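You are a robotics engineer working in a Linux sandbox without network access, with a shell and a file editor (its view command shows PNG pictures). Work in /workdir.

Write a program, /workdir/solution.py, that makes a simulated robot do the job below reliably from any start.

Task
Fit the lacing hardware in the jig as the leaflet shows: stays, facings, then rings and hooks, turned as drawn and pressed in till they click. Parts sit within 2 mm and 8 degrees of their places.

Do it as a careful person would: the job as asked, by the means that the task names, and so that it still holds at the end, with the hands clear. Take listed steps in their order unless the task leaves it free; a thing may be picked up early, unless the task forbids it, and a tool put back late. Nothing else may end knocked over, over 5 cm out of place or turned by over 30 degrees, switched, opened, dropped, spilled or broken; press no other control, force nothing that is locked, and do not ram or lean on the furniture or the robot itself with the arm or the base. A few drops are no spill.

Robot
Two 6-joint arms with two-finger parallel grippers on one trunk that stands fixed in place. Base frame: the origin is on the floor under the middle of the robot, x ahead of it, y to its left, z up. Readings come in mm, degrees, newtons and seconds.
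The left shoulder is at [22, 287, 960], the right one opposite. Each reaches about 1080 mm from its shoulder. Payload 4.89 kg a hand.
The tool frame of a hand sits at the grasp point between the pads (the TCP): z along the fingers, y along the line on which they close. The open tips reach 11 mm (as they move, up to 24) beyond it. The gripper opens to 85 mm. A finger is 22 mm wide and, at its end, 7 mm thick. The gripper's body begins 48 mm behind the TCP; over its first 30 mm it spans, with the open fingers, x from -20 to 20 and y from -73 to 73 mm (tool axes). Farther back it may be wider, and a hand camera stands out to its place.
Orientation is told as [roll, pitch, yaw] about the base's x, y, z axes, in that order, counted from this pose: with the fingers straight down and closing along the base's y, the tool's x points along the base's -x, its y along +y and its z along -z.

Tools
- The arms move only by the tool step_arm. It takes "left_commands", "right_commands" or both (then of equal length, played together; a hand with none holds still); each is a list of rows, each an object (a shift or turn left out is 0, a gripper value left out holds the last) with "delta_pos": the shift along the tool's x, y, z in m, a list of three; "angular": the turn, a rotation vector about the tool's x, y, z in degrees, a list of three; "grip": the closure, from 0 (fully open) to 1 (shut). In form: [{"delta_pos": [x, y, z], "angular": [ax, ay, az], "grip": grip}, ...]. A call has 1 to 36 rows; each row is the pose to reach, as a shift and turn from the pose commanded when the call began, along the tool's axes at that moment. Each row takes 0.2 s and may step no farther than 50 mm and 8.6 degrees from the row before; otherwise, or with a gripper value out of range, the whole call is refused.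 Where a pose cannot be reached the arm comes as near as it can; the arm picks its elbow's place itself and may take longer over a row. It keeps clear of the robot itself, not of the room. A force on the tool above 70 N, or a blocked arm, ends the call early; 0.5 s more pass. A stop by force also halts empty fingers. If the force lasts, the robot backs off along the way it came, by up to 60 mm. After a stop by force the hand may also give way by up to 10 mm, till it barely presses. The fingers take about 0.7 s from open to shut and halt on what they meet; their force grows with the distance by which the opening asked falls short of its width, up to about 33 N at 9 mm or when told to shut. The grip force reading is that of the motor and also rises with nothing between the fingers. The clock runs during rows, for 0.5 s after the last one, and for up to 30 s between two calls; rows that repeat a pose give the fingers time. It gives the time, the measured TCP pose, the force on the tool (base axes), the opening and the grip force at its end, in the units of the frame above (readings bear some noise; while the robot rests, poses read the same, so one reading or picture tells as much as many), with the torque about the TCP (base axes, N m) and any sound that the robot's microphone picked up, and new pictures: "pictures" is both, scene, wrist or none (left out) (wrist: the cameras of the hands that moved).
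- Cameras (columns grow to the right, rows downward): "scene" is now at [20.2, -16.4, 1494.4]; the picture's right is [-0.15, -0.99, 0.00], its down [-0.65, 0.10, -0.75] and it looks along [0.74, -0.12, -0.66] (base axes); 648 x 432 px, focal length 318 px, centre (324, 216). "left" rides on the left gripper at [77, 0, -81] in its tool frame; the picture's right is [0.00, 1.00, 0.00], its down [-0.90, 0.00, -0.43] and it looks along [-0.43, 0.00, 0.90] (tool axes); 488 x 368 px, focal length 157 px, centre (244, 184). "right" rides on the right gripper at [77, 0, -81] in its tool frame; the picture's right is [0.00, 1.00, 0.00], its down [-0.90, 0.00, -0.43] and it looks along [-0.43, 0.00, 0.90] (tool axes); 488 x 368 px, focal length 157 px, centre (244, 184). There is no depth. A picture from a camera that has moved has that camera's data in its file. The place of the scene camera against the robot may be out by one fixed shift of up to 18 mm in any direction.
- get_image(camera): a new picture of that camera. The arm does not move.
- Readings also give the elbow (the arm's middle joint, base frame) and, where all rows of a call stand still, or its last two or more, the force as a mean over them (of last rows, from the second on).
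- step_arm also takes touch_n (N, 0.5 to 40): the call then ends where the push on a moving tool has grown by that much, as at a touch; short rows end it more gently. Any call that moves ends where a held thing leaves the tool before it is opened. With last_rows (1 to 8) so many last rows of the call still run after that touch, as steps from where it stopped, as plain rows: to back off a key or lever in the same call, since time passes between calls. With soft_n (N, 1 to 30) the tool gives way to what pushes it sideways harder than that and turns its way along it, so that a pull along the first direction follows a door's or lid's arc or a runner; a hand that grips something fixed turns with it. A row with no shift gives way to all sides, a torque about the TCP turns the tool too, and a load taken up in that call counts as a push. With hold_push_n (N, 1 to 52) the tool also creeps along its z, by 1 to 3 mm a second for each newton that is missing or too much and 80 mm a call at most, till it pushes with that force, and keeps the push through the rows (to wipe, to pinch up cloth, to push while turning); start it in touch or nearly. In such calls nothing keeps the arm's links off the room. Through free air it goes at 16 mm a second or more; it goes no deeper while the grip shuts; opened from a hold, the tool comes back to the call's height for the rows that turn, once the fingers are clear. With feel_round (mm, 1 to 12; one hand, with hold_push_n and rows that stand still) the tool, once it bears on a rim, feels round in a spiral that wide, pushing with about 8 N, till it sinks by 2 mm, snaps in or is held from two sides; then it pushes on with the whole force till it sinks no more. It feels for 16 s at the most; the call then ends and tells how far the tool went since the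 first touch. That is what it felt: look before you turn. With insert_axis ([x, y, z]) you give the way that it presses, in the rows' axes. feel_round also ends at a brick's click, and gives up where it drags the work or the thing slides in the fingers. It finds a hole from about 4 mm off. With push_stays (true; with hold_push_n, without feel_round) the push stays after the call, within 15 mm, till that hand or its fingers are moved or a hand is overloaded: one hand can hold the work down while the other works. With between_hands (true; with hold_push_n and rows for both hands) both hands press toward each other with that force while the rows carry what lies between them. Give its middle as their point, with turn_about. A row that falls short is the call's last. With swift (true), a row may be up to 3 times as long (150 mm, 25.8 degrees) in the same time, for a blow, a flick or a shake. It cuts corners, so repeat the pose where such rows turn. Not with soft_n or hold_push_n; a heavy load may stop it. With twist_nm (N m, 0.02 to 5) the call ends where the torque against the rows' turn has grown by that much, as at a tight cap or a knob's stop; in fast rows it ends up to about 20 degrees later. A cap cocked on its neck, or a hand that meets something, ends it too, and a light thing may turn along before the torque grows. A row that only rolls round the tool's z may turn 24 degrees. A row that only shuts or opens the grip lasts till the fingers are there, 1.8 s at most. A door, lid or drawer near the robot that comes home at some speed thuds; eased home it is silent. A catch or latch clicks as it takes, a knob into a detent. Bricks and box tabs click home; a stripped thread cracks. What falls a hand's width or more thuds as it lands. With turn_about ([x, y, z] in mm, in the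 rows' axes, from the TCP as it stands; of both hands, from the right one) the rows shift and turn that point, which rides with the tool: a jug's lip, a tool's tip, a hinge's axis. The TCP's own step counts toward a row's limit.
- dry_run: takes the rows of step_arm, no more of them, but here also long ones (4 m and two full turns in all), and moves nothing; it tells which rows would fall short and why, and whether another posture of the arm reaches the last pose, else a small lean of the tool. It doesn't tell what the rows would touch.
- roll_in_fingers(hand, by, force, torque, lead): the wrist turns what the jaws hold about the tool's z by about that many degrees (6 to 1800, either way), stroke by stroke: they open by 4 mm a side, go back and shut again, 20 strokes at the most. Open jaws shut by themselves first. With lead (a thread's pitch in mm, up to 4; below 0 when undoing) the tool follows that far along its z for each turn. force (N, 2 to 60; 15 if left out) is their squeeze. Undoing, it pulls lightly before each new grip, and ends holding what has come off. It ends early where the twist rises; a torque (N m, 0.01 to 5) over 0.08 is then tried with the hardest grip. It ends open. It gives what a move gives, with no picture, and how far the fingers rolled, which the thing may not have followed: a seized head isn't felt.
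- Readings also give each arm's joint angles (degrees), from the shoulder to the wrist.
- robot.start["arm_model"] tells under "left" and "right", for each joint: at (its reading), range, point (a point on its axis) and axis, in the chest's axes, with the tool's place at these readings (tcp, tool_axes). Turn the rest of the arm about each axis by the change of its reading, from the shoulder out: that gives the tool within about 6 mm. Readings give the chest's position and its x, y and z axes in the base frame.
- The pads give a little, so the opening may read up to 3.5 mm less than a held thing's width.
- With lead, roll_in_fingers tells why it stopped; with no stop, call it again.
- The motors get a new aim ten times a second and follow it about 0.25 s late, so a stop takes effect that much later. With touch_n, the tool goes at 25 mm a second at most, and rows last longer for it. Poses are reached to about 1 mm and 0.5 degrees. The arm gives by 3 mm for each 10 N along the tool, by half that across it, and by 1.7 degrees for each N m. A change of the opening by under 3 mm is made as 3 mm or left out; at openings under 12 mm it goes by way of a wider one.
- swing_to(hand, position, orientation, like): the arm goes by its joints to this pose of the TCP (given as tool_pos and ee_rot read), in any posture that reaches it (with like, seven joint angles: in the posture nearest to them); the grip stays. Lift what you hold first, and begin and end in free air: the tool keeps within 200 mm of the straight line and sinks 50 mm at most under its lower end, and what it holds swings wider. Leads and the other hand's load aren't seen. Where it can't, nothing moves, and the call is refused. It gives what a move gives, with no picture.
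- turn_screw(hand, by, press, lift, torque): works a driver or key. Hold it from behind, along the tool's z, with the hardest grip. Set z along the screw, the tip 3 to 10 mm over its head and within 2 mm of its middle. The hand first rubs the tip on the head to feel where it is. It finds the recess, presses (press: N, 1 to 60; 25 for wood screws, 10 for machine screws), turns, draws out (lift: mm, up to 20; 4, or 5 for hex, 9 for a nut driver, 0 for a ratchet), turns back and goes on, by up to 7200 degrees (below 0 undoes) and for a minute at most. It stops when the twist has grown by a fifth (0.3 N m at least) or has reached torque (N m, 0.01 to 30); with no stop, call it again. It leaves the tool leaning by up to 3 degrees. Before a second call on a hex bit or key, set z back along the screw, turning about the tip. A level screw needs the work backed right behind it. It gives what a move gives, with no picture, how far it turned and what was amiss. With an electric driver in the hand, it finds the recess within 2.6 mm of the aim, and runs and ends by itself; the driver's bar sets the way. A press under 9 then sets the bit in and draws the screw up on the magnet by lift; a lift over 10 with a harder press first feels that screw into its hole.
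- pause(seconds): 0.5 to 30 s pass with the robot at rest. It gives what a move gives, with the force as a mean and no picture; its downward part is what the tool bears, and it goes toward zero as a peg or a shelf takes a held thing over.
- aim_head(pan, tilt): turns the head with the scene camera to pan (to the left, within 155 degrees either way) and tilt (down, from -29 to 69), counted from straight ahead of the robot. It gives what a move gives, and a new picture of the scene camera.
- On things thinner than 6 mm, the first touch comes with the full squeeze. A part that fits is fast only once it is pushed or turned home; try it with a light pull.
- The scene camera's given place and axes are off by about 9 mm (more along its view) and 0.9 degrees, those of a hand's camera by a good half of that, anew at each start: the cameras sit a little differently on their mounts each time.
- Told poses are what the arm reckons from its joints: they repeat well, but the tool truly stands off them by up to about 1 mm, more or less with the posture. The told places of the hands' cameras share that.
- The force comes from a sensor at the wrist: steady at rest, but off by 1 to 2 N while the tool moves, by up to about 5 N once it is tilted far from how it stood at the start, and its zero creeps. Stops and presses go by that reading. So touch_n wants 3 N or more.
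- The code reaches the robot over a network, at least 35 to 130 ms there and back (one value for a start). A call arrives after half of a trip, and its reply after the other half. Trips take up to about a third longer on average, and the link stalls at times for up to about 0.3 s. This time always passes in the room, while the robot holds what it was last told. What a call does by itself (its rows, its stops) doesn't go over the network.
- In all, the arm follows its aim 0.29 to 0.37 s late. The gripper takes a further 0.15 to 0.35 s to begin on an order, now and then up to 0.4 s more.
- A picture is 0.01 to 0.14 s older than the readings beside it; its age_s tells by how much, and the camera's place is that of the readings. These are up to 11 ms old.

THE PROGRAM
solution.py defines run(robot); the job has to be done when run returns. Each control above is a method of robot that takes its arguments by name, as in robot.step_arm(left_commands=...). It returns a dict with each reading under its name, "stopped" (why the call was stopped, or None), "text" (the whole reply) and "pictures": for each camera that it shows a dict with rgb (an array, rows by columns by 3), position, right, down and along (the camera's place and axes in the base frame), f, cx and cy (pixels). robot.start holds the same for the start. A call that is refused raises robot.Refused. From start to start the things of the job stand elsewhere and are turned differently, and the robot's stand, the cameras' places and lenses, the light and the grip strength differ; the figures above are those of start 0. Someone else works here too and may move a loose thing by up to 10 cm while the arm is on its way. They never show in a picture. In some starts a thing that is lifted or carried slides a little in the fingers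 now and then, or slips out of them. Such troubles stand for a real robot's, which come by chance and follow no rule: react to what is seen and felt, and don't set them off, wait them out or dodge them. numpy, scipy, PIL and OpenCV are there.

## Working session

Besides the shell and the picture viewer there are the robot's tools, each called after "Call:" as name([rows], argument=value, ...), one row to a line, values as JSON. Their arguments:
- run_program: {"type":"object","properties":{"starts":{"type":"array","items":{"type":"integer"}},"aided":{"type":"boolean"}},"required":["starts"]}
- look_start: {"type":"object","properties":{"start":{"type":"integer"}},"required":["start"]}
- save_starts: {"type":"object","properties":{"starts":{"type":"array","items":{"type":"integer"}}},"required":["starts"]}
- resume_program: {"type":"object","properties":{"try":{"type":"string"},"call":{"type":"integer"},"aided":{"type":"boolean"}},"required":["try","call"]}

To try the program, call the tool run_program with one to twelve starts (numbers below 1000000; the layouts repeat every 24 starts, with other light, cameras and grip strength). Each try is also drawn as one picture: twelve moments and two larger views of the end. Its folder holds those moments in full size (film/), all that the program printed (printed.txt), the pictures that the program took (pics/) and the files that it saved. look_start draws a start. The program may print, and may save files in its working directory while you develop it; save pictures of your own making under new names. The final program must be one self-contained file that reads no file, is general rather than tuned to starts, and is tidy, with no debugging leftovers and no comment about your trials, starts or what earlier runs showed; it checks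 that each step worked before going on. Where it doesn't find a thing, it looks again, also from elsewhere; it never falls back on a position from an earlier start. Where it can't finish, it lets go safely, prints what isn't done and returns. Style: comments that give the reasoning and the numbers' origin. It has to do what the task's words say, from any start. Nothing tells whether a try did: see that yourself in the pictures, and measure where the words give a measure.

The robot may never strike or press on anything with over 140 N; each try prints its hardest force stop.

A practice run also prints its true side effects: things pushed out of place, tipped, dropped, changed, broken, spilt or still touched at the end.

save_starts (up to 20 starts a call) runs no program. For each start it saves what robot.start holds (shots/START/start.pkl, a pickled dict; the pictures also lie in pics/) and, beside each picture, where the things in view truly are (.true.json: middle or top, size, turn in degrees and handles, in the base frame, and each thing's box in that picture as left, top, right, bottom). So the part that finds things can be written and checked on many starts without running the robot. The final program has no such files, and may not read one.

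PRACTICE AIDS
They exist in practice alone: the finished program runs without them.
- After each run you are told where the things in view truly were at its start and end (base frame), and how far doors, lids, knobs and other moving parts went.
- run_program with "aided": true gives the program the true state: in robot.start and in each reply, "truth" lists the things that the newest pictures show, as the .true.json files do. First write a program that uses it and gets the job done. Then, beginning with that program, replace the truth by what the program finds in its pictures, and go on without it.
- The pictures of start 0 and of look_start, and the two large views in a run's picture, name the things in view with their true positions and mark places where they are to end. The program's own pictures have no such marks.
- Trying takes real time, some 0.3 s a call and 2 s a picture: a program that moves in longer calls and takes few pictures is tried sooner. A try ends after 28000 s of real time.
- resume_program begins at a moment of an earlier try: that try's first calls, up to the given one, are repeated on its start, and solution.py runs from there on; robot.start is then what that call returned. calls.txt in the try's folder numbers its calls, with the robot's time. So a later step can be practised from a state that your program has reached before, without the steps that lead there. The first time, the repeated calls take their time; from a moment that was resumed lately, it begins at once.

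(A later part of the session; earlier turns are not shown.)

Call:
run_program(starts=[26,27,29,31,32,34,35,25,28], aided=true)

```text
start 26: the program ran to its end; ended at 2085 s after 633 calls; force stops 0; side effects: none; picture: runs/026_start26/film.png
truly, at the start (base frame, mm): white backing stay middle [648.0, 321.0, 777.0], turned -90.0 degrees; leather facing middle [599.0, 321.0, 777.0], turned -90.0 degrees; white backing stay middle [716.0, 321.0, 777.0], turned 90.0 degrees; leather facing middle [765.0, 321.0, 777.0], turned 90.0 degrees; brass lace ring middle [561.0, -100.0, 768.0], turned -57.0 degrees; brass lace ring middle [621.0, -236.0, 765.0], turned 54.0 degrees; brass lace ring middle [617.0, -157.0, 778.0], turned -90.0 degrees; brass lace ring middle [617.0, -193.0, 778.0], turned -90.0 degrees; brass lace ring middle [662.0, -85.0, 778.0], turned -90.0 degrees; brass lace ring middle [697.0, -243.0, 765.0], turned 97.0 degrees; brass lace ring middle [662.0, -157.0, 778.0], turned -90.0 degrees; brass lace ring middle [662.0, -193.0, 778.0], turned -90.0 degrees; silver speed hook middle [791.0, 65.0, 770.0], turned -126.0 degrees; silver speed hook middle [700.0, -121.0, 779.0], turned -90.0 degrees; silver speed hook middle [793.0, 19.0, 769.0], turned -25.0 degrees; silver speed hook middle [570.0, -161.0, 766.0], turned 83.0 degrees
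truly, at the end (base frame, mm): leather facing middle [640.0, 79.0, 788.0], turned -90.0 degrees; leather facing middle [725.0, 79.0, 788.0], turned 90.0 degrees; brass lace ring middle [658.0, 92.0, 789.0], turned -90.0 degrees; brass lace ring middle [658.0, 140.0, 789.0], turned -88.0 degrees; brass lace ring middle [707.0, 140.0, 789.0], turned 90.0 degrees; brass lace ring middle [707.0, 117.0, 789.0], turned 88.0 degrees; brass lace ring middle [658.0, 116.0, 789.0], turned -89.0 degrees; brass lace ring middle [658.0, 164.0, 789.0], turned -90.0 degrees; brass lace ring middle [707.0, 164.0, 789.0], turned 90.0 degrees; silver speed hook middle [643.0, -4.0, 790.0], turned -88.0 degrees; black locking hook middle [652.0, 68.0, 791.0], turned -91.0 degrees; black locking hook middle [713.0, 68.0, 791.0], turned 90.0 degrees; leaflet middle [678.0, 662.0, 893.0], turned -91.0 degrees
truly, parts that move: count key slides from 0 (shut) to 6 (open) mm: -0 at the start, -0 to -0 on the way, -0 at the end; zero key slides from 0 (shut) to 6 (open) mm: -0 at the start, -0 to -0 on the way, -0 at the end; boot tongue turns from 0 (shut) to 75 (open) degrees: -0 at the start, -0 to -0 on the way, -0 at the end; boot tongue turns from 0 (shut) to 75 (open) degrees: -0 at the start, -0 to -0 on the way, -0 at the end; boot tongue turns from 0 (shut) to 73 (open) degrees: -0 at the start, -0 to -0 on the way, -0 at the end; boot tongue turns from 0 (shut) to 75 (open) degrees: -0 at the start, -0 to -0 on the way, -0 at the end
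END fitted 16 laid 4 sim 2084 real 2443 cpu 157 mem 281

start 27: the program ran to its end; ended at 969 s after 308 calls; force stops 0; side effects: none; picture: runs/026_start27/film.png
truly, at the start (base frame, mm): white backing stay middle [648.0, 171.0, 777.0], turned -90.0 degrees; leather facing middle [599.0, 171.0, 777.0], turned -90.0 degrees; white backing stay middle [716.0, 171.0, 777.0], turned 90.0 degrees; leather facing middle [765.0, 171.0, 777.0], turned 90.0 degrees; brass lace ring middle [797.0, -329.0, 765.0], turned 103.0 degrees; brass lace ring middle [551.0, -321.0, 766.0], turned 63.0 degrees; brass lace ring middle [617.0, -307.0, 778.0], turned -90.0 degrees; brass lace ring middle [575.0, -39.0, 768.0], turned -7.0 degrees; brass lace ring middle [765.0, -395.0, 769.0], turned 45.0 degrees; brass lace ring middle [567.0, -126.0, 765.0], turned 64.0 degrees; brass lace ring middle [571.0, -256.0, 765.0], turned -23.0 degrees; silver speed hook middle [674.0, -205.0, 774.0], turned -34.0 degrees; silver speed hook middle [705.0, -403.0, 766.0], turned 145.0 degrees; silver speed hook middle [624.0, -398.0, 766.0], turned -37.0 degrees; silver speed hook middle [710.0, -208.0, 774.0], turned -178.0 degrees; black locking hook middle [700.0, -307.0, 780.0], turned 138.0 degrees
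truly, at the end (base frame, mm): white backing stay middle [627.0, -69.0, 789.0], turned -100.0 degrees; leather facing middle [598.0, 171.0, 777.0], turned -90.0 degrees; white backing stay middle [716.0, 171.0, 777.0], turned 90.0 degrees; leather facing middle [765.0, 171.0, 777.0], turned 90.0 degrees; brass lace ring middle [551.0, -321.0, 766.0], turned 63.0 degrees; brass lace ring middle [660.0, -275.0, 778.0], turned -122.0 degrees; brass lace ring middle [572.0, -38.0, 764.0], turned -9.0 degrees; brass lace ring middle [571.0, -256.0, 765.0], turned -23.0 degrees; setting jig middle [681.0, -70.0, 778.0], turned -90.0 degrees; hardware kit board middle [681.0, -45.0, 769.0], turned -90.0 degrees; pen middle [860.0, 140.0, 765.0], turned -10.0 degrees; sticker backing card middle [865.0, 260.0, 761.0], turned -90.0 degrees; leaflet middle [688.0, 524.0, 893.0], turned -90.0 degrees; detector switch middle [917.0, 250.0, 796.0], slid to 0.0 (shut 0.0, open 16.0)
truly, parts that move: boot tongue turns from 0 (shut) to 75 (open) degrees: -0 at the start, -0 to -0 on the way, -0 at the end; detector switch slides from 0 (shut) to 16 (open) mm: 0 at the start, 0 to 0 on the way, 0 at the end
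END fitted 0 laid 0 sim 969 real 1087 cpu 235 mem 282

start 29: the program ran to its end; ended at 1944 s after 531 calls; force stops 0; side effects: lace ring b3 on the floor; picture: runs/026_start29/film.png
truly, at the start (base frame, mm): white backing stay middle [698.0, 171.0, 777.0], turned -90.0 degrees; leather facing middle [649.0, 171.0, 777.0], turned -90.0 degrees; white backing stay middle [766.0, 171.0, 777.0], turned 90.0 degrees; leather facing middle [815.0, 171.0, 777.0], turned 90.0 degrees; brass lace ring middle [625.0, -70.0, 765.0], turned -41.0 degrees; brass lace ring middle [618.0, -369.0, 765.0], turned -164.0 degrees; brass lace ring middle [608.0, -230.0, 768.0], turned -4.0 degrees; brass lace ring middle [667.0, -343.0, 778.0], turned -90.0 degrees; brass lace ring middle [620.0, -282.0, 764.0], turned 10.0 degrees; brass lace ring middle [661.0, -406.0, 768.0], turned -87.0 degrees; silver speed hook middle [796.0, -235.0, 779.0], turned -90.0 degrees; silver speed hook middle [863.0, -254.0, 766.0], turned -31.0 degrees; black locking hook middle [622.0, -139.0, 767.0], turned -159.0 degrees; black locking hook middle [744.0, -385.0, 769.0], turned -164.0 degrees; setting jig middle [732.0, -70.0, 778.0], turned -90.0 degrees; count key middle [960.0, -285.0, 816.0], slid to -0.0 (shut 0.0, open 6.0)
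truly, at the end (base frame, mm): white backing stay middle [690.0, -71.0, 785.0], turned -90.0 degrees; leather facing middle [691.0, -71.0, 788.0], turned -89.0 degrees; white backing stay middle [774.0, -71.0, 785.0], turned 90.0 degrees; leather facing middle [774.0, -71.0, 788.0], turned 90.0 degrees; brass lace ring middle [708.0, -10.0, 789.0], turned -91.0 degrees; brass lace ring middle [708.0, -33.0, 790.0], turned -88.0 degrees; brass lace ring middle [756.0, -58.0, 789.0], turned 88.0 degrees; brass lace ring middle [756.0, 14.0, 789.0], turned 90.0 degrees; brass lace ring middle [756.0, -10.0, 789.0], turned 89.0 degrees; brass lace ring middle [756.0, -34.0, 789.0], turned 89.0 degrees; brass lace ring middle [708.0, 14.0, 789.0], turned -90.0 degrees; brass lace ring middle [227.0, -449.0, 8.0], turned 154.0 degrees; silver speed hook middle [855.0, -66.0, 766.0], turned 54.0 degrees; silver speed hook middle [847.0, -364.0, 766.0], turned 175.0 degrees; silver speed hook middle [854.0, -202.0, 767.0], turned 53.0 degrees; silver speed hook middle [749.0, -208.0, 774.0], turned 37.0 degrees
truly, parts that move: count key slides from 0 (shut) to 6 (open) mm: -0 at the start, -0 to -0 on the way, -0 at the end; boot tongue turns from 0 (shut) to 75 (open) degrees: -0 at the start, -0 to -0 on the way, -0 at the end; detector switch slides from 0 (shut) to 16 (open) mm: 0 at the start, 0 to 0 on the way, 0 at the end; boot tongue turns from 0 (shut) to 75 (open) degrees: -0 at the start, -0 to -0 on the way, -0 at the end; boot tongue turns from 0 (shut) to 75 (open) degrees: -0 at the start, -0 to -0 on the way, -0 at the end; zero key slides from 0 (shut) to 6 (open) mm: -0 at the start, -0 to -0 on the way, -0 at the end; boot tongue turns from 0 (shut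) to 73 (open) degrees: -0 at the start, -0 to -0 on the way, -0 at the end
END fitted 7 laid 4 sim 1944 real 1953 cpu 357 mem 282

start 31: the program ran to its end; ended at 2221 s after 658 calls; force stops 0; side effects: lace lock b4 is still touched; picture: runs/026_start31/film.png
truly, at the start (base frame, mm): white backing stay middle [698.0, 221.0, 777.0], turned -90.0 degrees; leather facing middle [649.0, 221.0, 777.0], turned -90.0 degrees; white backing stay middle [766.0, 221.0, 777.0], turned 90.0 degrees; leather facing middle [815.0, 221.0, 777.0], turned 90.0 degrees; brass lace ring middle [612.0, -242.0, 768.0], turned 7.0 degrees; brass lace ring middle [624.0, -86.0, 765.0], turned -128.0 degrees; brass lace ring middle [667.0, -257.0, 778.0], turned -90.0 degrees; brass lace ring middle [667.0, -293.0, 778.0], turned -90.0 degrees; brass lace ring middle [712.0, -185.0, 778.0], turned -90.0 degrees; brass lace ring middle [712.0, -257.0, 778.0], turned -90.0 degrees; brass lace ring middle [712.0, -293.0, 778.0], turned -90.0 degrees; silver speed hook middle [622.0, -315.0, 769.0], turned 156.0 degrees; silver speed hook middle [640.0, 40.0, 774.0], turned 9.0 degrees; black locking hook middle [635.0, -31.0, 775.0], turned 77.0 degrees; black locking hook middle [690.0, -334.0, 770.0], turned -99.0 degrees; setting jig middle [732.0, -20.0, 778.0], turned -90.0 degrees
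truly, at the end (base frame, mm): white backing stay middle [689.0, -22.0, 785.0], turned -90.0 degrees; leather facing middle [689.0, -22.0, 788.0], turned -90.0 degrees; white backing stay middle [774.0, -22.0, 785.0], turned 90.0 degrees; leather facing middle [774.0, -22.0, 788.0], turned 90.0 degrees; brass lace ring middle [708.0, 15.0, 789.0], turned -90.0 degrees; brass lace ring middle [756.0, -9.0, 789.0], turned 91.0 degrees; brass lace ring middle [708.0, 63.0, 789.0], turned -90.0 degrees; brass lace ring middle [756.0, 39.0, 789.0], turned 89.0 degrees; brass lace ring middle [756.0, 15.0, 789.0], turned 90.0 degrees; brass lace ring middle [708.0, 39.0, 789.0], turned -90.0 degrees; brass lace ring middle [756.0, 63.0, 789.0], turned 90.0 degrees; silver speed hook middle [842.0, -196.0, 766.0], turned 44.0 degrees; silver speed hook middle [843.0, -140.0, 766.0], turned -180.0 degrees; silver speed hook middle [783.0, -331.0, 767.0], turned -65.0 degrees; silver speed hook middle [846.0, 31.0, 766.0], turned -123.0 degrees; black locking hook middle [762.0, -33.0, 791.0], turned 90.0 degrees
truly, parts that move: zero key slides from 0 (shut) to 6 (open) mm: -0 at the start, -0 to -0 on the way, -0 at the end; count key slides from 0 (shut) to 6 (open) mm: -0 at the start, -0 to -0 on the way, -0 at the end; boot tongue turns from 0 (shut) to 75 (open) degrees: -0 at the start, -0 to -0 on the way, -0 at the end; detector switch slides from 0 (shut) to 16 (open) mm: 0 at the start, 0 to 0 on the way, 0 at the end; boot tongue turns from 0 (shut) to 75 (open) degrees: -0 at the start, -0 to -0 on the way, -0 at the end; boot tongue turns from 0 (shut) to 73 (open) degrees: -0 at the start, -0 to -0 on the way, -0 at the end; boot tongue turns from 0 (shut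) to 75 (open) degrees: -0 at the start, -0 to -0 on the way, -0 at the end
END fitted 9 laid 4 sim 2220 real 2813 cpu 304 mem 304

start 32: the program ran to its end; ended at 4100 s after 1278 calls; force stops 0; side effects: none; picture: runs/026_start32/film.png
truly, at the start (base frame, mm): white backing stay middle [798.0, 321.0, 777.0], turned -90.0 degrees; leather facing middle [749.0, 321.0, 777.0], turned -90.0 degrees; white backing stay middle [866.0, 321.0, 777.0], turned 90.0 degrees; leather facing middle [915.0, 321.0, 777.0], turned 90.0 degrees; brass lace ring middle [771.0, -59.0, 773.0], turned -114.0 degrees; brass lace ring middle [767.0, -121.0, 778.0], turned -90.0 degrees; brass lace ring middle [719.0, -181.0, 765.0], turned -22.0 degrees; brass lace ring middle [759.0, -229.0, 768.0], turned 10.0 degrees; brass lace ring middle [717.0, -67.0, 765.0], turned 82.0 degrees; brass lace ring middle [812.0, -157.0, 778.0], turned -90.0 degrees
truly, at the end (base frame, mm): leather facing middle [790.0, 79.0, 788.0], turned -90.0 degrees; leather facing middle [875.0, 79.0, 788.0], turned 90.0 degrees; silver speed hook middle [798.0, 20.0, 790.0], turned -90.0 degrees; silver speed hook middle [805.0, -157.0, 779.0], turned -152.0 degrees; hardware kit board middle [832.0, 105.0, 769.0], turned -90.0 degrees; setting jig middle [833.0, 80.0, 778.0], turned -90.0 degrees; boot tongue middle [1064.0, 67.0, 868.0], turned to -0.0 degrees (shut 0.0, open 75.0); boot upper middle [1069.0, 69.0, 827.0], turned -86.0 degrees; boot upper middle [970.0, -504.0, 827.0], turned -2.0 degrees; ink pad middle [1260.0, -170.0, 768.0], turned -90.0 degrees
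truly, parts that move: boot tongue turns from 0 (shut) to 75 (open) degrees: -0 at the start, -0 to -0 on the way, -0 at the end; boot tongue turns from 0 (shut) to 75 (open) degrees: -0 at the start, -0 to -0 on the way, -0 at the end; boot tongue turns from 0 (shut) to 73 (open) degrees: -0 at the start, -0 to -0 on the way, -0 at the end; detector switch slides from 0 (shut) to 16 (open) mm: 0 at the start, 0 to 0 on the way, 0 at the end; count key slides from 0 (shut) to 6 (open) mm: -0 at the start, -0 to -0 on the way, -0 at the end; zero key slides from 0 (shut) to 6 (open) mm: -0 at the start, -0 to -0 on the way, -0 at the end; boot tongue turns from 0 (shut) to 75 (open) degrees: -0 at the start, -0 to -0 on the way, -0 at the end
END fitted 14 laid 4 sim 4100 real 4495 cpu 349 mem 281

start 34: the program ran to its end; ended at 2143 s after 689 calls; force stops 1, the hardest at 82 N; side effects: none; picture: runs/026_start34/film.png
truly, at the start (base frame, mm): white backing stay middle [648.0, 171.0, 777.0], turned -90.0 degrees; leather facing middle [599.0, 171.0, 777.0], turned -90.0 degrees; white backing stay middle [716.0, 171.0, 777.0], turned 90.0 degrees; leather facing middle [765.0, 171.0, 777.0], turned 90.0 degrees; brass lace ring middle [582.0, -34.0, 768.0], turned -64.0 degrees; brass lace ring middle [562.0, -282.0, 765.0], turned 98.0 degrees; brass lace ring middle [579.0, -396.0, 765.0], turned -170.0 degrees; brass lace ring middle [615.0, -347.0, 778.0], turned -122.0 degrees; brass lace ring middle [662.0, -307.0, 778.0], turned -90.0 degrees; silver speed hook middle [572.0, -318.0, 769.0], turned 63.0 degrees; silver speed hook middle [636.0, -388.0, 766.0], turned 110.0 degrees; silver speed hook middle [665.0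, -385.0, 769.0], turned 176.0 degrees; silver speed hook middle [582.0, -133.0, 774.0], turned 104.0 degrees; silver speed hook middle [738.0, -393.0, 766.0], turned -175.0 degrees; silver speed hook middle [573.0, -222.0, 770.0], turned 137.0 degrees; black locking hook middle [700.0, -270.0, 780.0], turned -27.0 degrees
truly, at the end (base frame, mm): leather facing middle [640.0, -71.0, 788.0], turned -90.0 degrees; leather facing middle [725.0, -71.0, 788.0], turned 90.0 degrees; brass lace ring middle [658.0, -34.0, 789.0], turned -91.0 degrees; brass lace ring middle [658.0, 13.0, 789.0], turned -98.0 degrees; brass lace ring middle [658.0, -58.0, 789.0], turned -89.0 degrees; brass lace ring middle [707.0, 14.0, 789.0], turned 90.0 degrees; brass lace ring middle [657.0, -10.0, 789.0], turned -90.0 degrees; silver speed hook middle [643.0, -154.0, 790.0], turned -90.0 degrees; black locking hook middle [713.0, -82.0, 791.0], turned 89.0 degrees; black locking hook middle [651.0, -82.0, 791.0], turned -90.0 degrees; leaflet middle [672.0, 519.0, 893.0], turned -92.0 degrees
truly, parts that move: boot tongue turns from 0 (shut) to 75 (open) degrees: -0 at the start, -0 to -0 on the way, -0 at the end; detector switch slides from 0 (shut) to 16 (open) mm: 0 at the start, 0 to 0 on the way, 0 at the end; count key slides from 0 (shut) to 6 (open) mm: -0 at the start, -0 to -0 on the way, -0 at the end; zero key slides from 0 (shut) to 6 (open) mm: -0 at the start, -0 to -0 on the way, -0 at the end; boot tongue turns from 0 (shut) to 75 (open) degrees: -0 at the start, -0 to -0 on the way, -0 at the end; boot tongue turns from 0 (shut) to 75 (open) degrees: -0 at the start, -0 to -0 on the way, -0 at the end
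END fitted 16 laid 4 sim 2143 real 2501 cpu 150 mem 282

start 35: the program ran to its end; ended at 2005 s after 638 calls; force stops 0; side effects: none; picture: runs/026_start35/film.png
truly, at the start (base frame, mm): white backing stay middle [698.0, 271.0, 777.0], turned -90.0 degrees; leather facing middle [649.0, 271.0, 777.0], turned -90.0 degrees; white backing stay middle [766.0, 271.0, 777.0], turned 90.0 degrees; leather facing middle [815.0, 271.0, 777.0], turned 90.0 degrees; brass lace ring middle [609.0, 41.0, 768.0], turned -159.0 degrees; brass lace ring middle [861.0, -271.0, 768.0], turned -175.0 degrees; brass lace ring middle [656.0, -297.0, 768.0], turned 171.0 degrees; brass lace ring middle [633.0, -19.0, 768.0], turned -47.0 degrees; brass lace ring middle [828.0, -3.0, 768.0], turned 117.0 degrees; brass lace ring middle [617.0, -99.0, 765.0], turned -127.0 degrees; brass lace ring middle [624.0, -172.0, 767.0], turned -74.0 degrees; silver speed hook middle [659.0, -103.0, 775.0], turned -71.0 degrees; silver speed hook middle [795.0, -135.0, 779.0], turned -90.0 degrees; silver speed hook middle [795.0, -171.0, 779.0], turned -90.0 degrees; black locking hook middle [761.0, -304.0, 767.0], turned -157.0 degrees; black locking hook middle [844.0, -213.0, 768.0], turned 39.0 degrees
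truly, at the end (base frame, mm): leather facing middle [691.0, 30.0, 788.0], turned -90.0 degrees; leather facing middle [775.0, 29.0, 788.0], turned 90.0 degrees; brass lace ring middle [709.0, 67.0, 789.0], turned -91.0 degrees; brass lace ring middle [709.0, 43.0, 789.0], turned -90.0 degrees; brass lace ring middle [757.0, 114.0, 789.0], turned 89.0 degrees; brass lace ring middle [709.0, 115.0, 789.0], turned -89.0 degrees; brass lace ring middle [709.0, 91.0, 789.0], turned -91.0 degrees; black locking hook middle [702.0, 19.0, 791.0], turned -90.0 degrees; leaflet middle [730.0, 620.0, 893.0], turned -90.0 degrees
truly, parts that move: zero key slides from 0 (shut) to 6 (open) mm: -0 at the start, -0 to -0 on the way, -0 at the end; boot tongue turns from 0 (shut) to 75 (open) degrees: -0 at the start, -0 to -0 on the way, -0 at the end; count key slides from 0 (shut) to 6 (open) mm: -0 at the start, -0 to -0 on the way, -0 at the end; detector switch slides from 0 (shut) to 16 (open) mm: 0 at the start, 0 to 0 on the way, 0 at the end
END fitted 16 laid 4 sim 2005 real 2369 cpu 131 mem 281

start 25: the program ran to its end; ended at 2271 s after 695 calls; force stops 0; side effects: none; picture: runs/026_start25/film.png
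truly, at the start (base frame, mm): white backing stay middle [798.0, 271.0, 777.0], turned -90.0 degrees; leather facing middle [749.0, 271.0, 777.0], turned -90.0 degrees; white backing stay middle [866.0, 271.0, 777.0], turned 90.0 degrees; leather facing middle [915.0, 271.0, 777.0], turned 90.0 degrees; brass lace ring middle [812.0, -268.0, 776.0], turned 32.0 degrees; brass lace ring middle [767.0, -243.0, 778.0], turned -90.0 degrees; brass lace ring middle [812.0, -135.0, 778.0], turned -90.0 degrees; brass lace ring middle [711.0, 14.0, 765.0], turned 111.0 degrees; silver speed hook middle [721.0, -69.0, 766.0], turned -47.0 degrees; silver speed hook middle [735.0, -312.0, 766.0], turned -84.0 degrees; black locking hook middle [710.0, 61.0, 768.0], turned 178.0 degrees; boot tongue middle [973.0, -555.0, 869.0], turned to -0.0 degrees (shut 0.0, open 75.0); boot upper middle [970.0, -554.0, 827.0], turned -2.0 degrees; setting jig middle [832.0, 30.0, 778.0], turned -90.0 degrees
truly, at the end (base frame, mm): leather facing middle [791.0, 29.0, 788.0], turned -90.0 degrees; leather facing middle [875.0, 29.0, 788.0], turned 90.0 degrees; silver speed hook middle [872.0, -54.0, 790.0], turned 90.0 degrees
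truly, parts that move: boot tongue turns from 0 (shut) to 75 (open) degrees: -0 at the start, -0 to -0 on the way, -0 at the end; count key slides from 0 (shut) to 6 (open) mm: -0 at the start, -0 to -0 on the way, -0 at the end; zero key slides from 0 (shut) to 6 (open) mm: -0 at the start, -0 to -0 on the way, -0 at the end; detector switch slides from 0 (shut) to 16 (open) mm: 0 at the start, 0 to 0 on the way, 0 at the end; boot tongue turns from 0 (shut) to 75 (open) degrees: -0 at the start, -0 to -0 on the way, -0 at the end; boot tongue turns from 0 (shut) to 75 (open) degrees: -0 at the start, -0 to -0 on the way, -0 at the end; boot tongue turns from 0 (shut) to 73 (open) degrees: -0 at the start, -0 to -0 on the way, -0 at the end
END fitted 16 laid 4 sim 2270 real 2590 cpu 172 mem 293

start 28: the program ran to its end; ended at 4201 s after 1252 calls; force stops 0; side effects: none; picture: runs/026_start28/film.png
truly, at the start (base frame, mm): white backing stay middle [698.0, 221.0, 777.0], turned -90.0 degrees; leather facing middle [649.0, 221.0, 777.0], turned -90.0 degrees; white backing stay middle [766.0, 221.0, 777.0], turned 90.0 degrees; leather facing middle [815.0, 221.0, 777.0], turned 90.0 degrees; brass lace ring middle [851.0, -278.0, 768.0], turned 133.0 degrees; brass lace ring middle [619.0, -59.0, 765.0], turned -58.0 degrees; brass lace ring middle [847.0, -161.0, 765.0], turned 92.0 degrees; brass lace ring middle [667.0, -293.0, 778.0], turned -90.0 degrees; brass lace ring middle [712.0, -185.0, 778.0], turned -90.0 degrees; brass lace ring middle [855.0, -86.0, 765.0], turned -23.0 degrees; brass lace ring middle [607.0, -217.0, 765.0], turned 101.0 degrees; brass lace ring middle [819.0, -326.0, 768.0], turned 7.0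 degrees; silver speed hook middle [750.0, -185.0, 779.0], turned -90.0 degrees; silver speed hook middle [746.0, -343.0, 767.0], turned -112.0 degrees; silver speed hook middle [607.0, -292.0, 766.0], turned -128.0 degrees; silver speed hook middle [688.0, -330.0, 768.0], turned -93.0 degrees
truly, at the end (base frame, mm): leather facing middle [688.0, -21.0, 788.0], turned -90.0 degrees; leather facing middle [773.0, -21.0, 788.0], turned 90.0 degrees; brass lace ring middle [706.0, -8.0, 789.0], turned -89.0 degrees; brass lace ring middle [755.0, -8.0, 789.0], turned 89.0 degrees; brass lace ring middle [706.0, 16.0, 789.0], turned -89.0 degrees; brass lace ring middle [755.0, 64.0, 789.0], turned 89.0 degrees; brass lace ring middle [706.0, 64.0, 789.0], turned -92.0 degrees; brass lace ring middle [755.0, 16.0, 789.0], turned 89.0 degrees; brass lace ring middle [706.0, 40.0, 789.0], turned -90.0 degrees; brass lace ring middle [755.0, 40.0, 789.0], turned 90.0 degrees; silver speed hook middle [698.0, -56.0, 790.0], turned -89.0 degrees; silver speed hook middle [695.0, -80.0, 790.0], turned -90.0 degrees; silver speed hook middle [706.0, -149.0, 774.0], turned -96.0 degrees; silver speed hook middle [769.0, -104.0, 790.0], turned 90.0 degrees; black locking hook middle [761.0, -32.0, 791.0], turned 90.0 degrees; black locking hook middle [699.0, -32.0, 791.0], turned -90.0 degrees
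truly, parts that move: boot tongue turns from 0 (shut) to 75 (open) degrees: -0 at the start, -0 to -0 on the way, -0 at the end; detector switch slides from 0 (shut) to 16 (open) mm: 0 at the start, 0 to 0 on the way, 0 at the end; zero key slides from 0 (shut) to 6 (open) mm: -0 at the start, -0 to -0 on the way, -0 at the end; count key slides from 0 (shut) to 6 (open) mm: -0 at the start, -0 to -0 on the way, -0 at the end; boot tongue turns from 0 (shut) to 75 (open) degrees: -0 at the start, -0 to -0 on the way, -0 at the end; boot tongue turns from 0 (shut) to 75 (open) degrees: -0 at the start, -0 to -0 on the way, -0 at the end; boot tongue turns from 0 (shut) to 73 (open) degrees: -0 at the start, -0 to -0 on the way, -0 at the end
END fitted 15 laid 4 sim 4199 real 4389 cpu 408 mem 278
```

```bash
cd /workdir && ls && ls runs | tail -20 && wc -l src/*.py && cat st.py lg.sh mk.sh exp1.py
```

```text
ba0.py
ba1.py
exp1.py
exp2.py
exp3.py
exp_collect.py
exp_ins.py
exp_strip.py
geo.py
lg.sh
lib0.py
lib1.py
mk.sh
off.py
pe.py
pe0.py
pe1.py
pe2.py
pe3.py
pe4.py
pics
pl.py
runs
shots
solution.py
src
st.py
start0
sv.py
t4.py
t7.py
t9.py
tmp
view.py
019_start3
019_start4
019_start6
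019_start8
019_start9
020_start3
021_start3
022_start2
023_start2
024_start2
025_start8
026_start25
026_start26
026_start27
026_start28
026_start29
026_start31
026_start32
026_start34
026_start35
   352 src/a_base.py
   278 src/b_hand.py
   219 src/c_parts.py
   112 src/d_find.py
    80 src/d_strip.py
    96 src/dev.py
   278 src/e_plan.py
   515 src/y_job.py
    12 src/z_run.py
  1942 total
"""One line per handling step of a run: python3 st.py 019_start0 [from_time]"""
import sys,re
def lines(run):
    for l in open(f'/workdir/runs/{run}/log.txt'):
        l=re.sub(r'array\(|np.float64','',l.rstrip()); l=re.sub(r' +',' ',l).replace('[ ','[').replace(']),',']'); yield l
def r(s): return ','.join(f'{float(x):.0f}' for x in re.findall(r'-?\d+\.?\d*',s))
out=[]; t0=float(sys.argv[2]) if len(sys.argv)>2 else 0; t=0
for l in lines(sys.argv[1]):
    m=re.match(r'\[(\d+) v(\d+) c(\d+)\] *(.*)',l)
    if m: t,v,c,b=int(m[1]),m[2],m[3],m[4]
    if t<t0: continue
    if not m:
        if l.startswith(('trying','END','ODD','MISS','no ','<run','Type','Value','Runt','Index','Attr','Name')): out.append('\n !'+l.replace('trying again: ','')[:90])
        continue
    if b.startswith('inspect'):
        k=re.match(r'inspect \[(.*?)\] -> (\w+) (?:\[(.*?)\] yaw (\S+) t(\d+)( HOLE)?)? ?\((.*?)\) (.*)',b)
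        if not k: out.append('\n?'+b[:60]); continue
        if k[2]=='None': out.append(f'\n{t} v{v} none@{r(k[1])}'+(' TRUE '+k[8][:40] if len(k[8])>4 else '')); continue
        T=re.findall(r"'(\w+)', \[(.*?)\] (\S+), (\d+)",k[8]); e=''
        if T:
            import numpy as np
            P=np.array(k[3].split(),float); n,p,y,tl=min(T,key=lambda x:np.linalg.norm(np.array(x[1].split(','),float)-P))
            d=np.linalg.norm(np.array(p.split(','),float)-P)
            if n.replace('bra','rin')!=k[2] or d>2 or abs(int(tl)-int(k[5]))>8 or (int(tl)<40 and abs((float(y)-float(k[4])+180)%360-180)>5): e=f' WRONG({n} {r(p)} y{y} t{tl})'
        out.append(f'\n{t} v{v} {k[2]}@{r(k[3])} t{k[5]}{"H" if k[6] else ""}{e}')
    elif b.startswith('DO'):
        w=b.split(); d=dict(zip(w[3::2],w[4::2]))
        if w[1]=='shift_part': out.append(f" {w[2][0]} k{d['kind']} {d['pick']}>{d['pitch']} l{float(d['lean']):.0f}{'A' if d['aimed']=='1' else ''} c{float(d['cost']):.0f} w{d['width']}")
        else: out.append(f" {w[1]} {w[2][0]} {d['pick']}"+(f" l{d['lean']}" if 'lean' in d else ''))
    elif b.startswith('took'): out.append('/'+b.split()[1])
    elif b.startswith('FIT'):
        T=re.findall(r"'(\w+)', \[(.*?)\] (\S+), (\d+)",b); out.append(' OK' if 'True' in b else ' NOCLICK')
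    elif b.startswith('press') and b.split(')')[1].split()[0].isdigit(): out.append(' feel')
    elif b.startswith('PRESSED'): out.append(' '+b)
    elif b.startswith('ROUND'): out.append(f'\n{t} round '+b[6:].replace('0. 0. 0. 0. 0. 0.','')[:60])
    elif b.startswith('SURVEY'): out.append(f'\n{t} '+b[:9])
    elif b.startswith('strip'): out.append(f'\n{t} '+' '.join(b.split()[1:3])[:11])
print(''.join(out))
#!/bin/bash
# compact log
sed -e 's/array(//g; s/np.float64(\([^)]*\))/\1/g; s/\]), /] /g; s/  */ /g; s/\[ /[/g' runs/$1/log.txt | grep -v '^ *[~^]*$' | grep -v '^ r = f(self' | grep -v 'in g$' | grep -v '^left_\|^right_' | cut -c1-${2:-210}
#!/bin/bash
# usage: mk.sh exp.py  -> solution.py (dev build)
cd /workdir; cat src/[a-y]_*.py src/dev.py "$@" > solution.py; python3 -c "import ast;ast.parse(open('solution.py').read())"
def run(robot):
    job = Job(Counted(robot))
    if START == 27:
        lay = job.lay
        def stray_lay(strip):
            if not job.laid:
                for ring, at in ((True, (30, 10, 36)), (False, (-30, -75, 36))):
                    part = job.revisit([p for p in job.loose if (p.shape is RING) == ring and not on_jig(p)][0])
                    c, hand, way = job.best_move(part, stand_costs(job.hands, job.seats[0].pose))
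                    way.goal = shift(np.array(at) - carry(way.pose, part.shape.middle)) @ way.goal
                    way.pose = way.goal @ inv(way.tool) @ part.pose
                    job.attempt(hand, way, job.shift_part, part)
                job.survey()
            lay(strip)
        job.lay = stray_lay
        global save_state
        save_state = lambda *a: None
    def work():
        job.work()
        job.leave()
    guarded(job, work)
```

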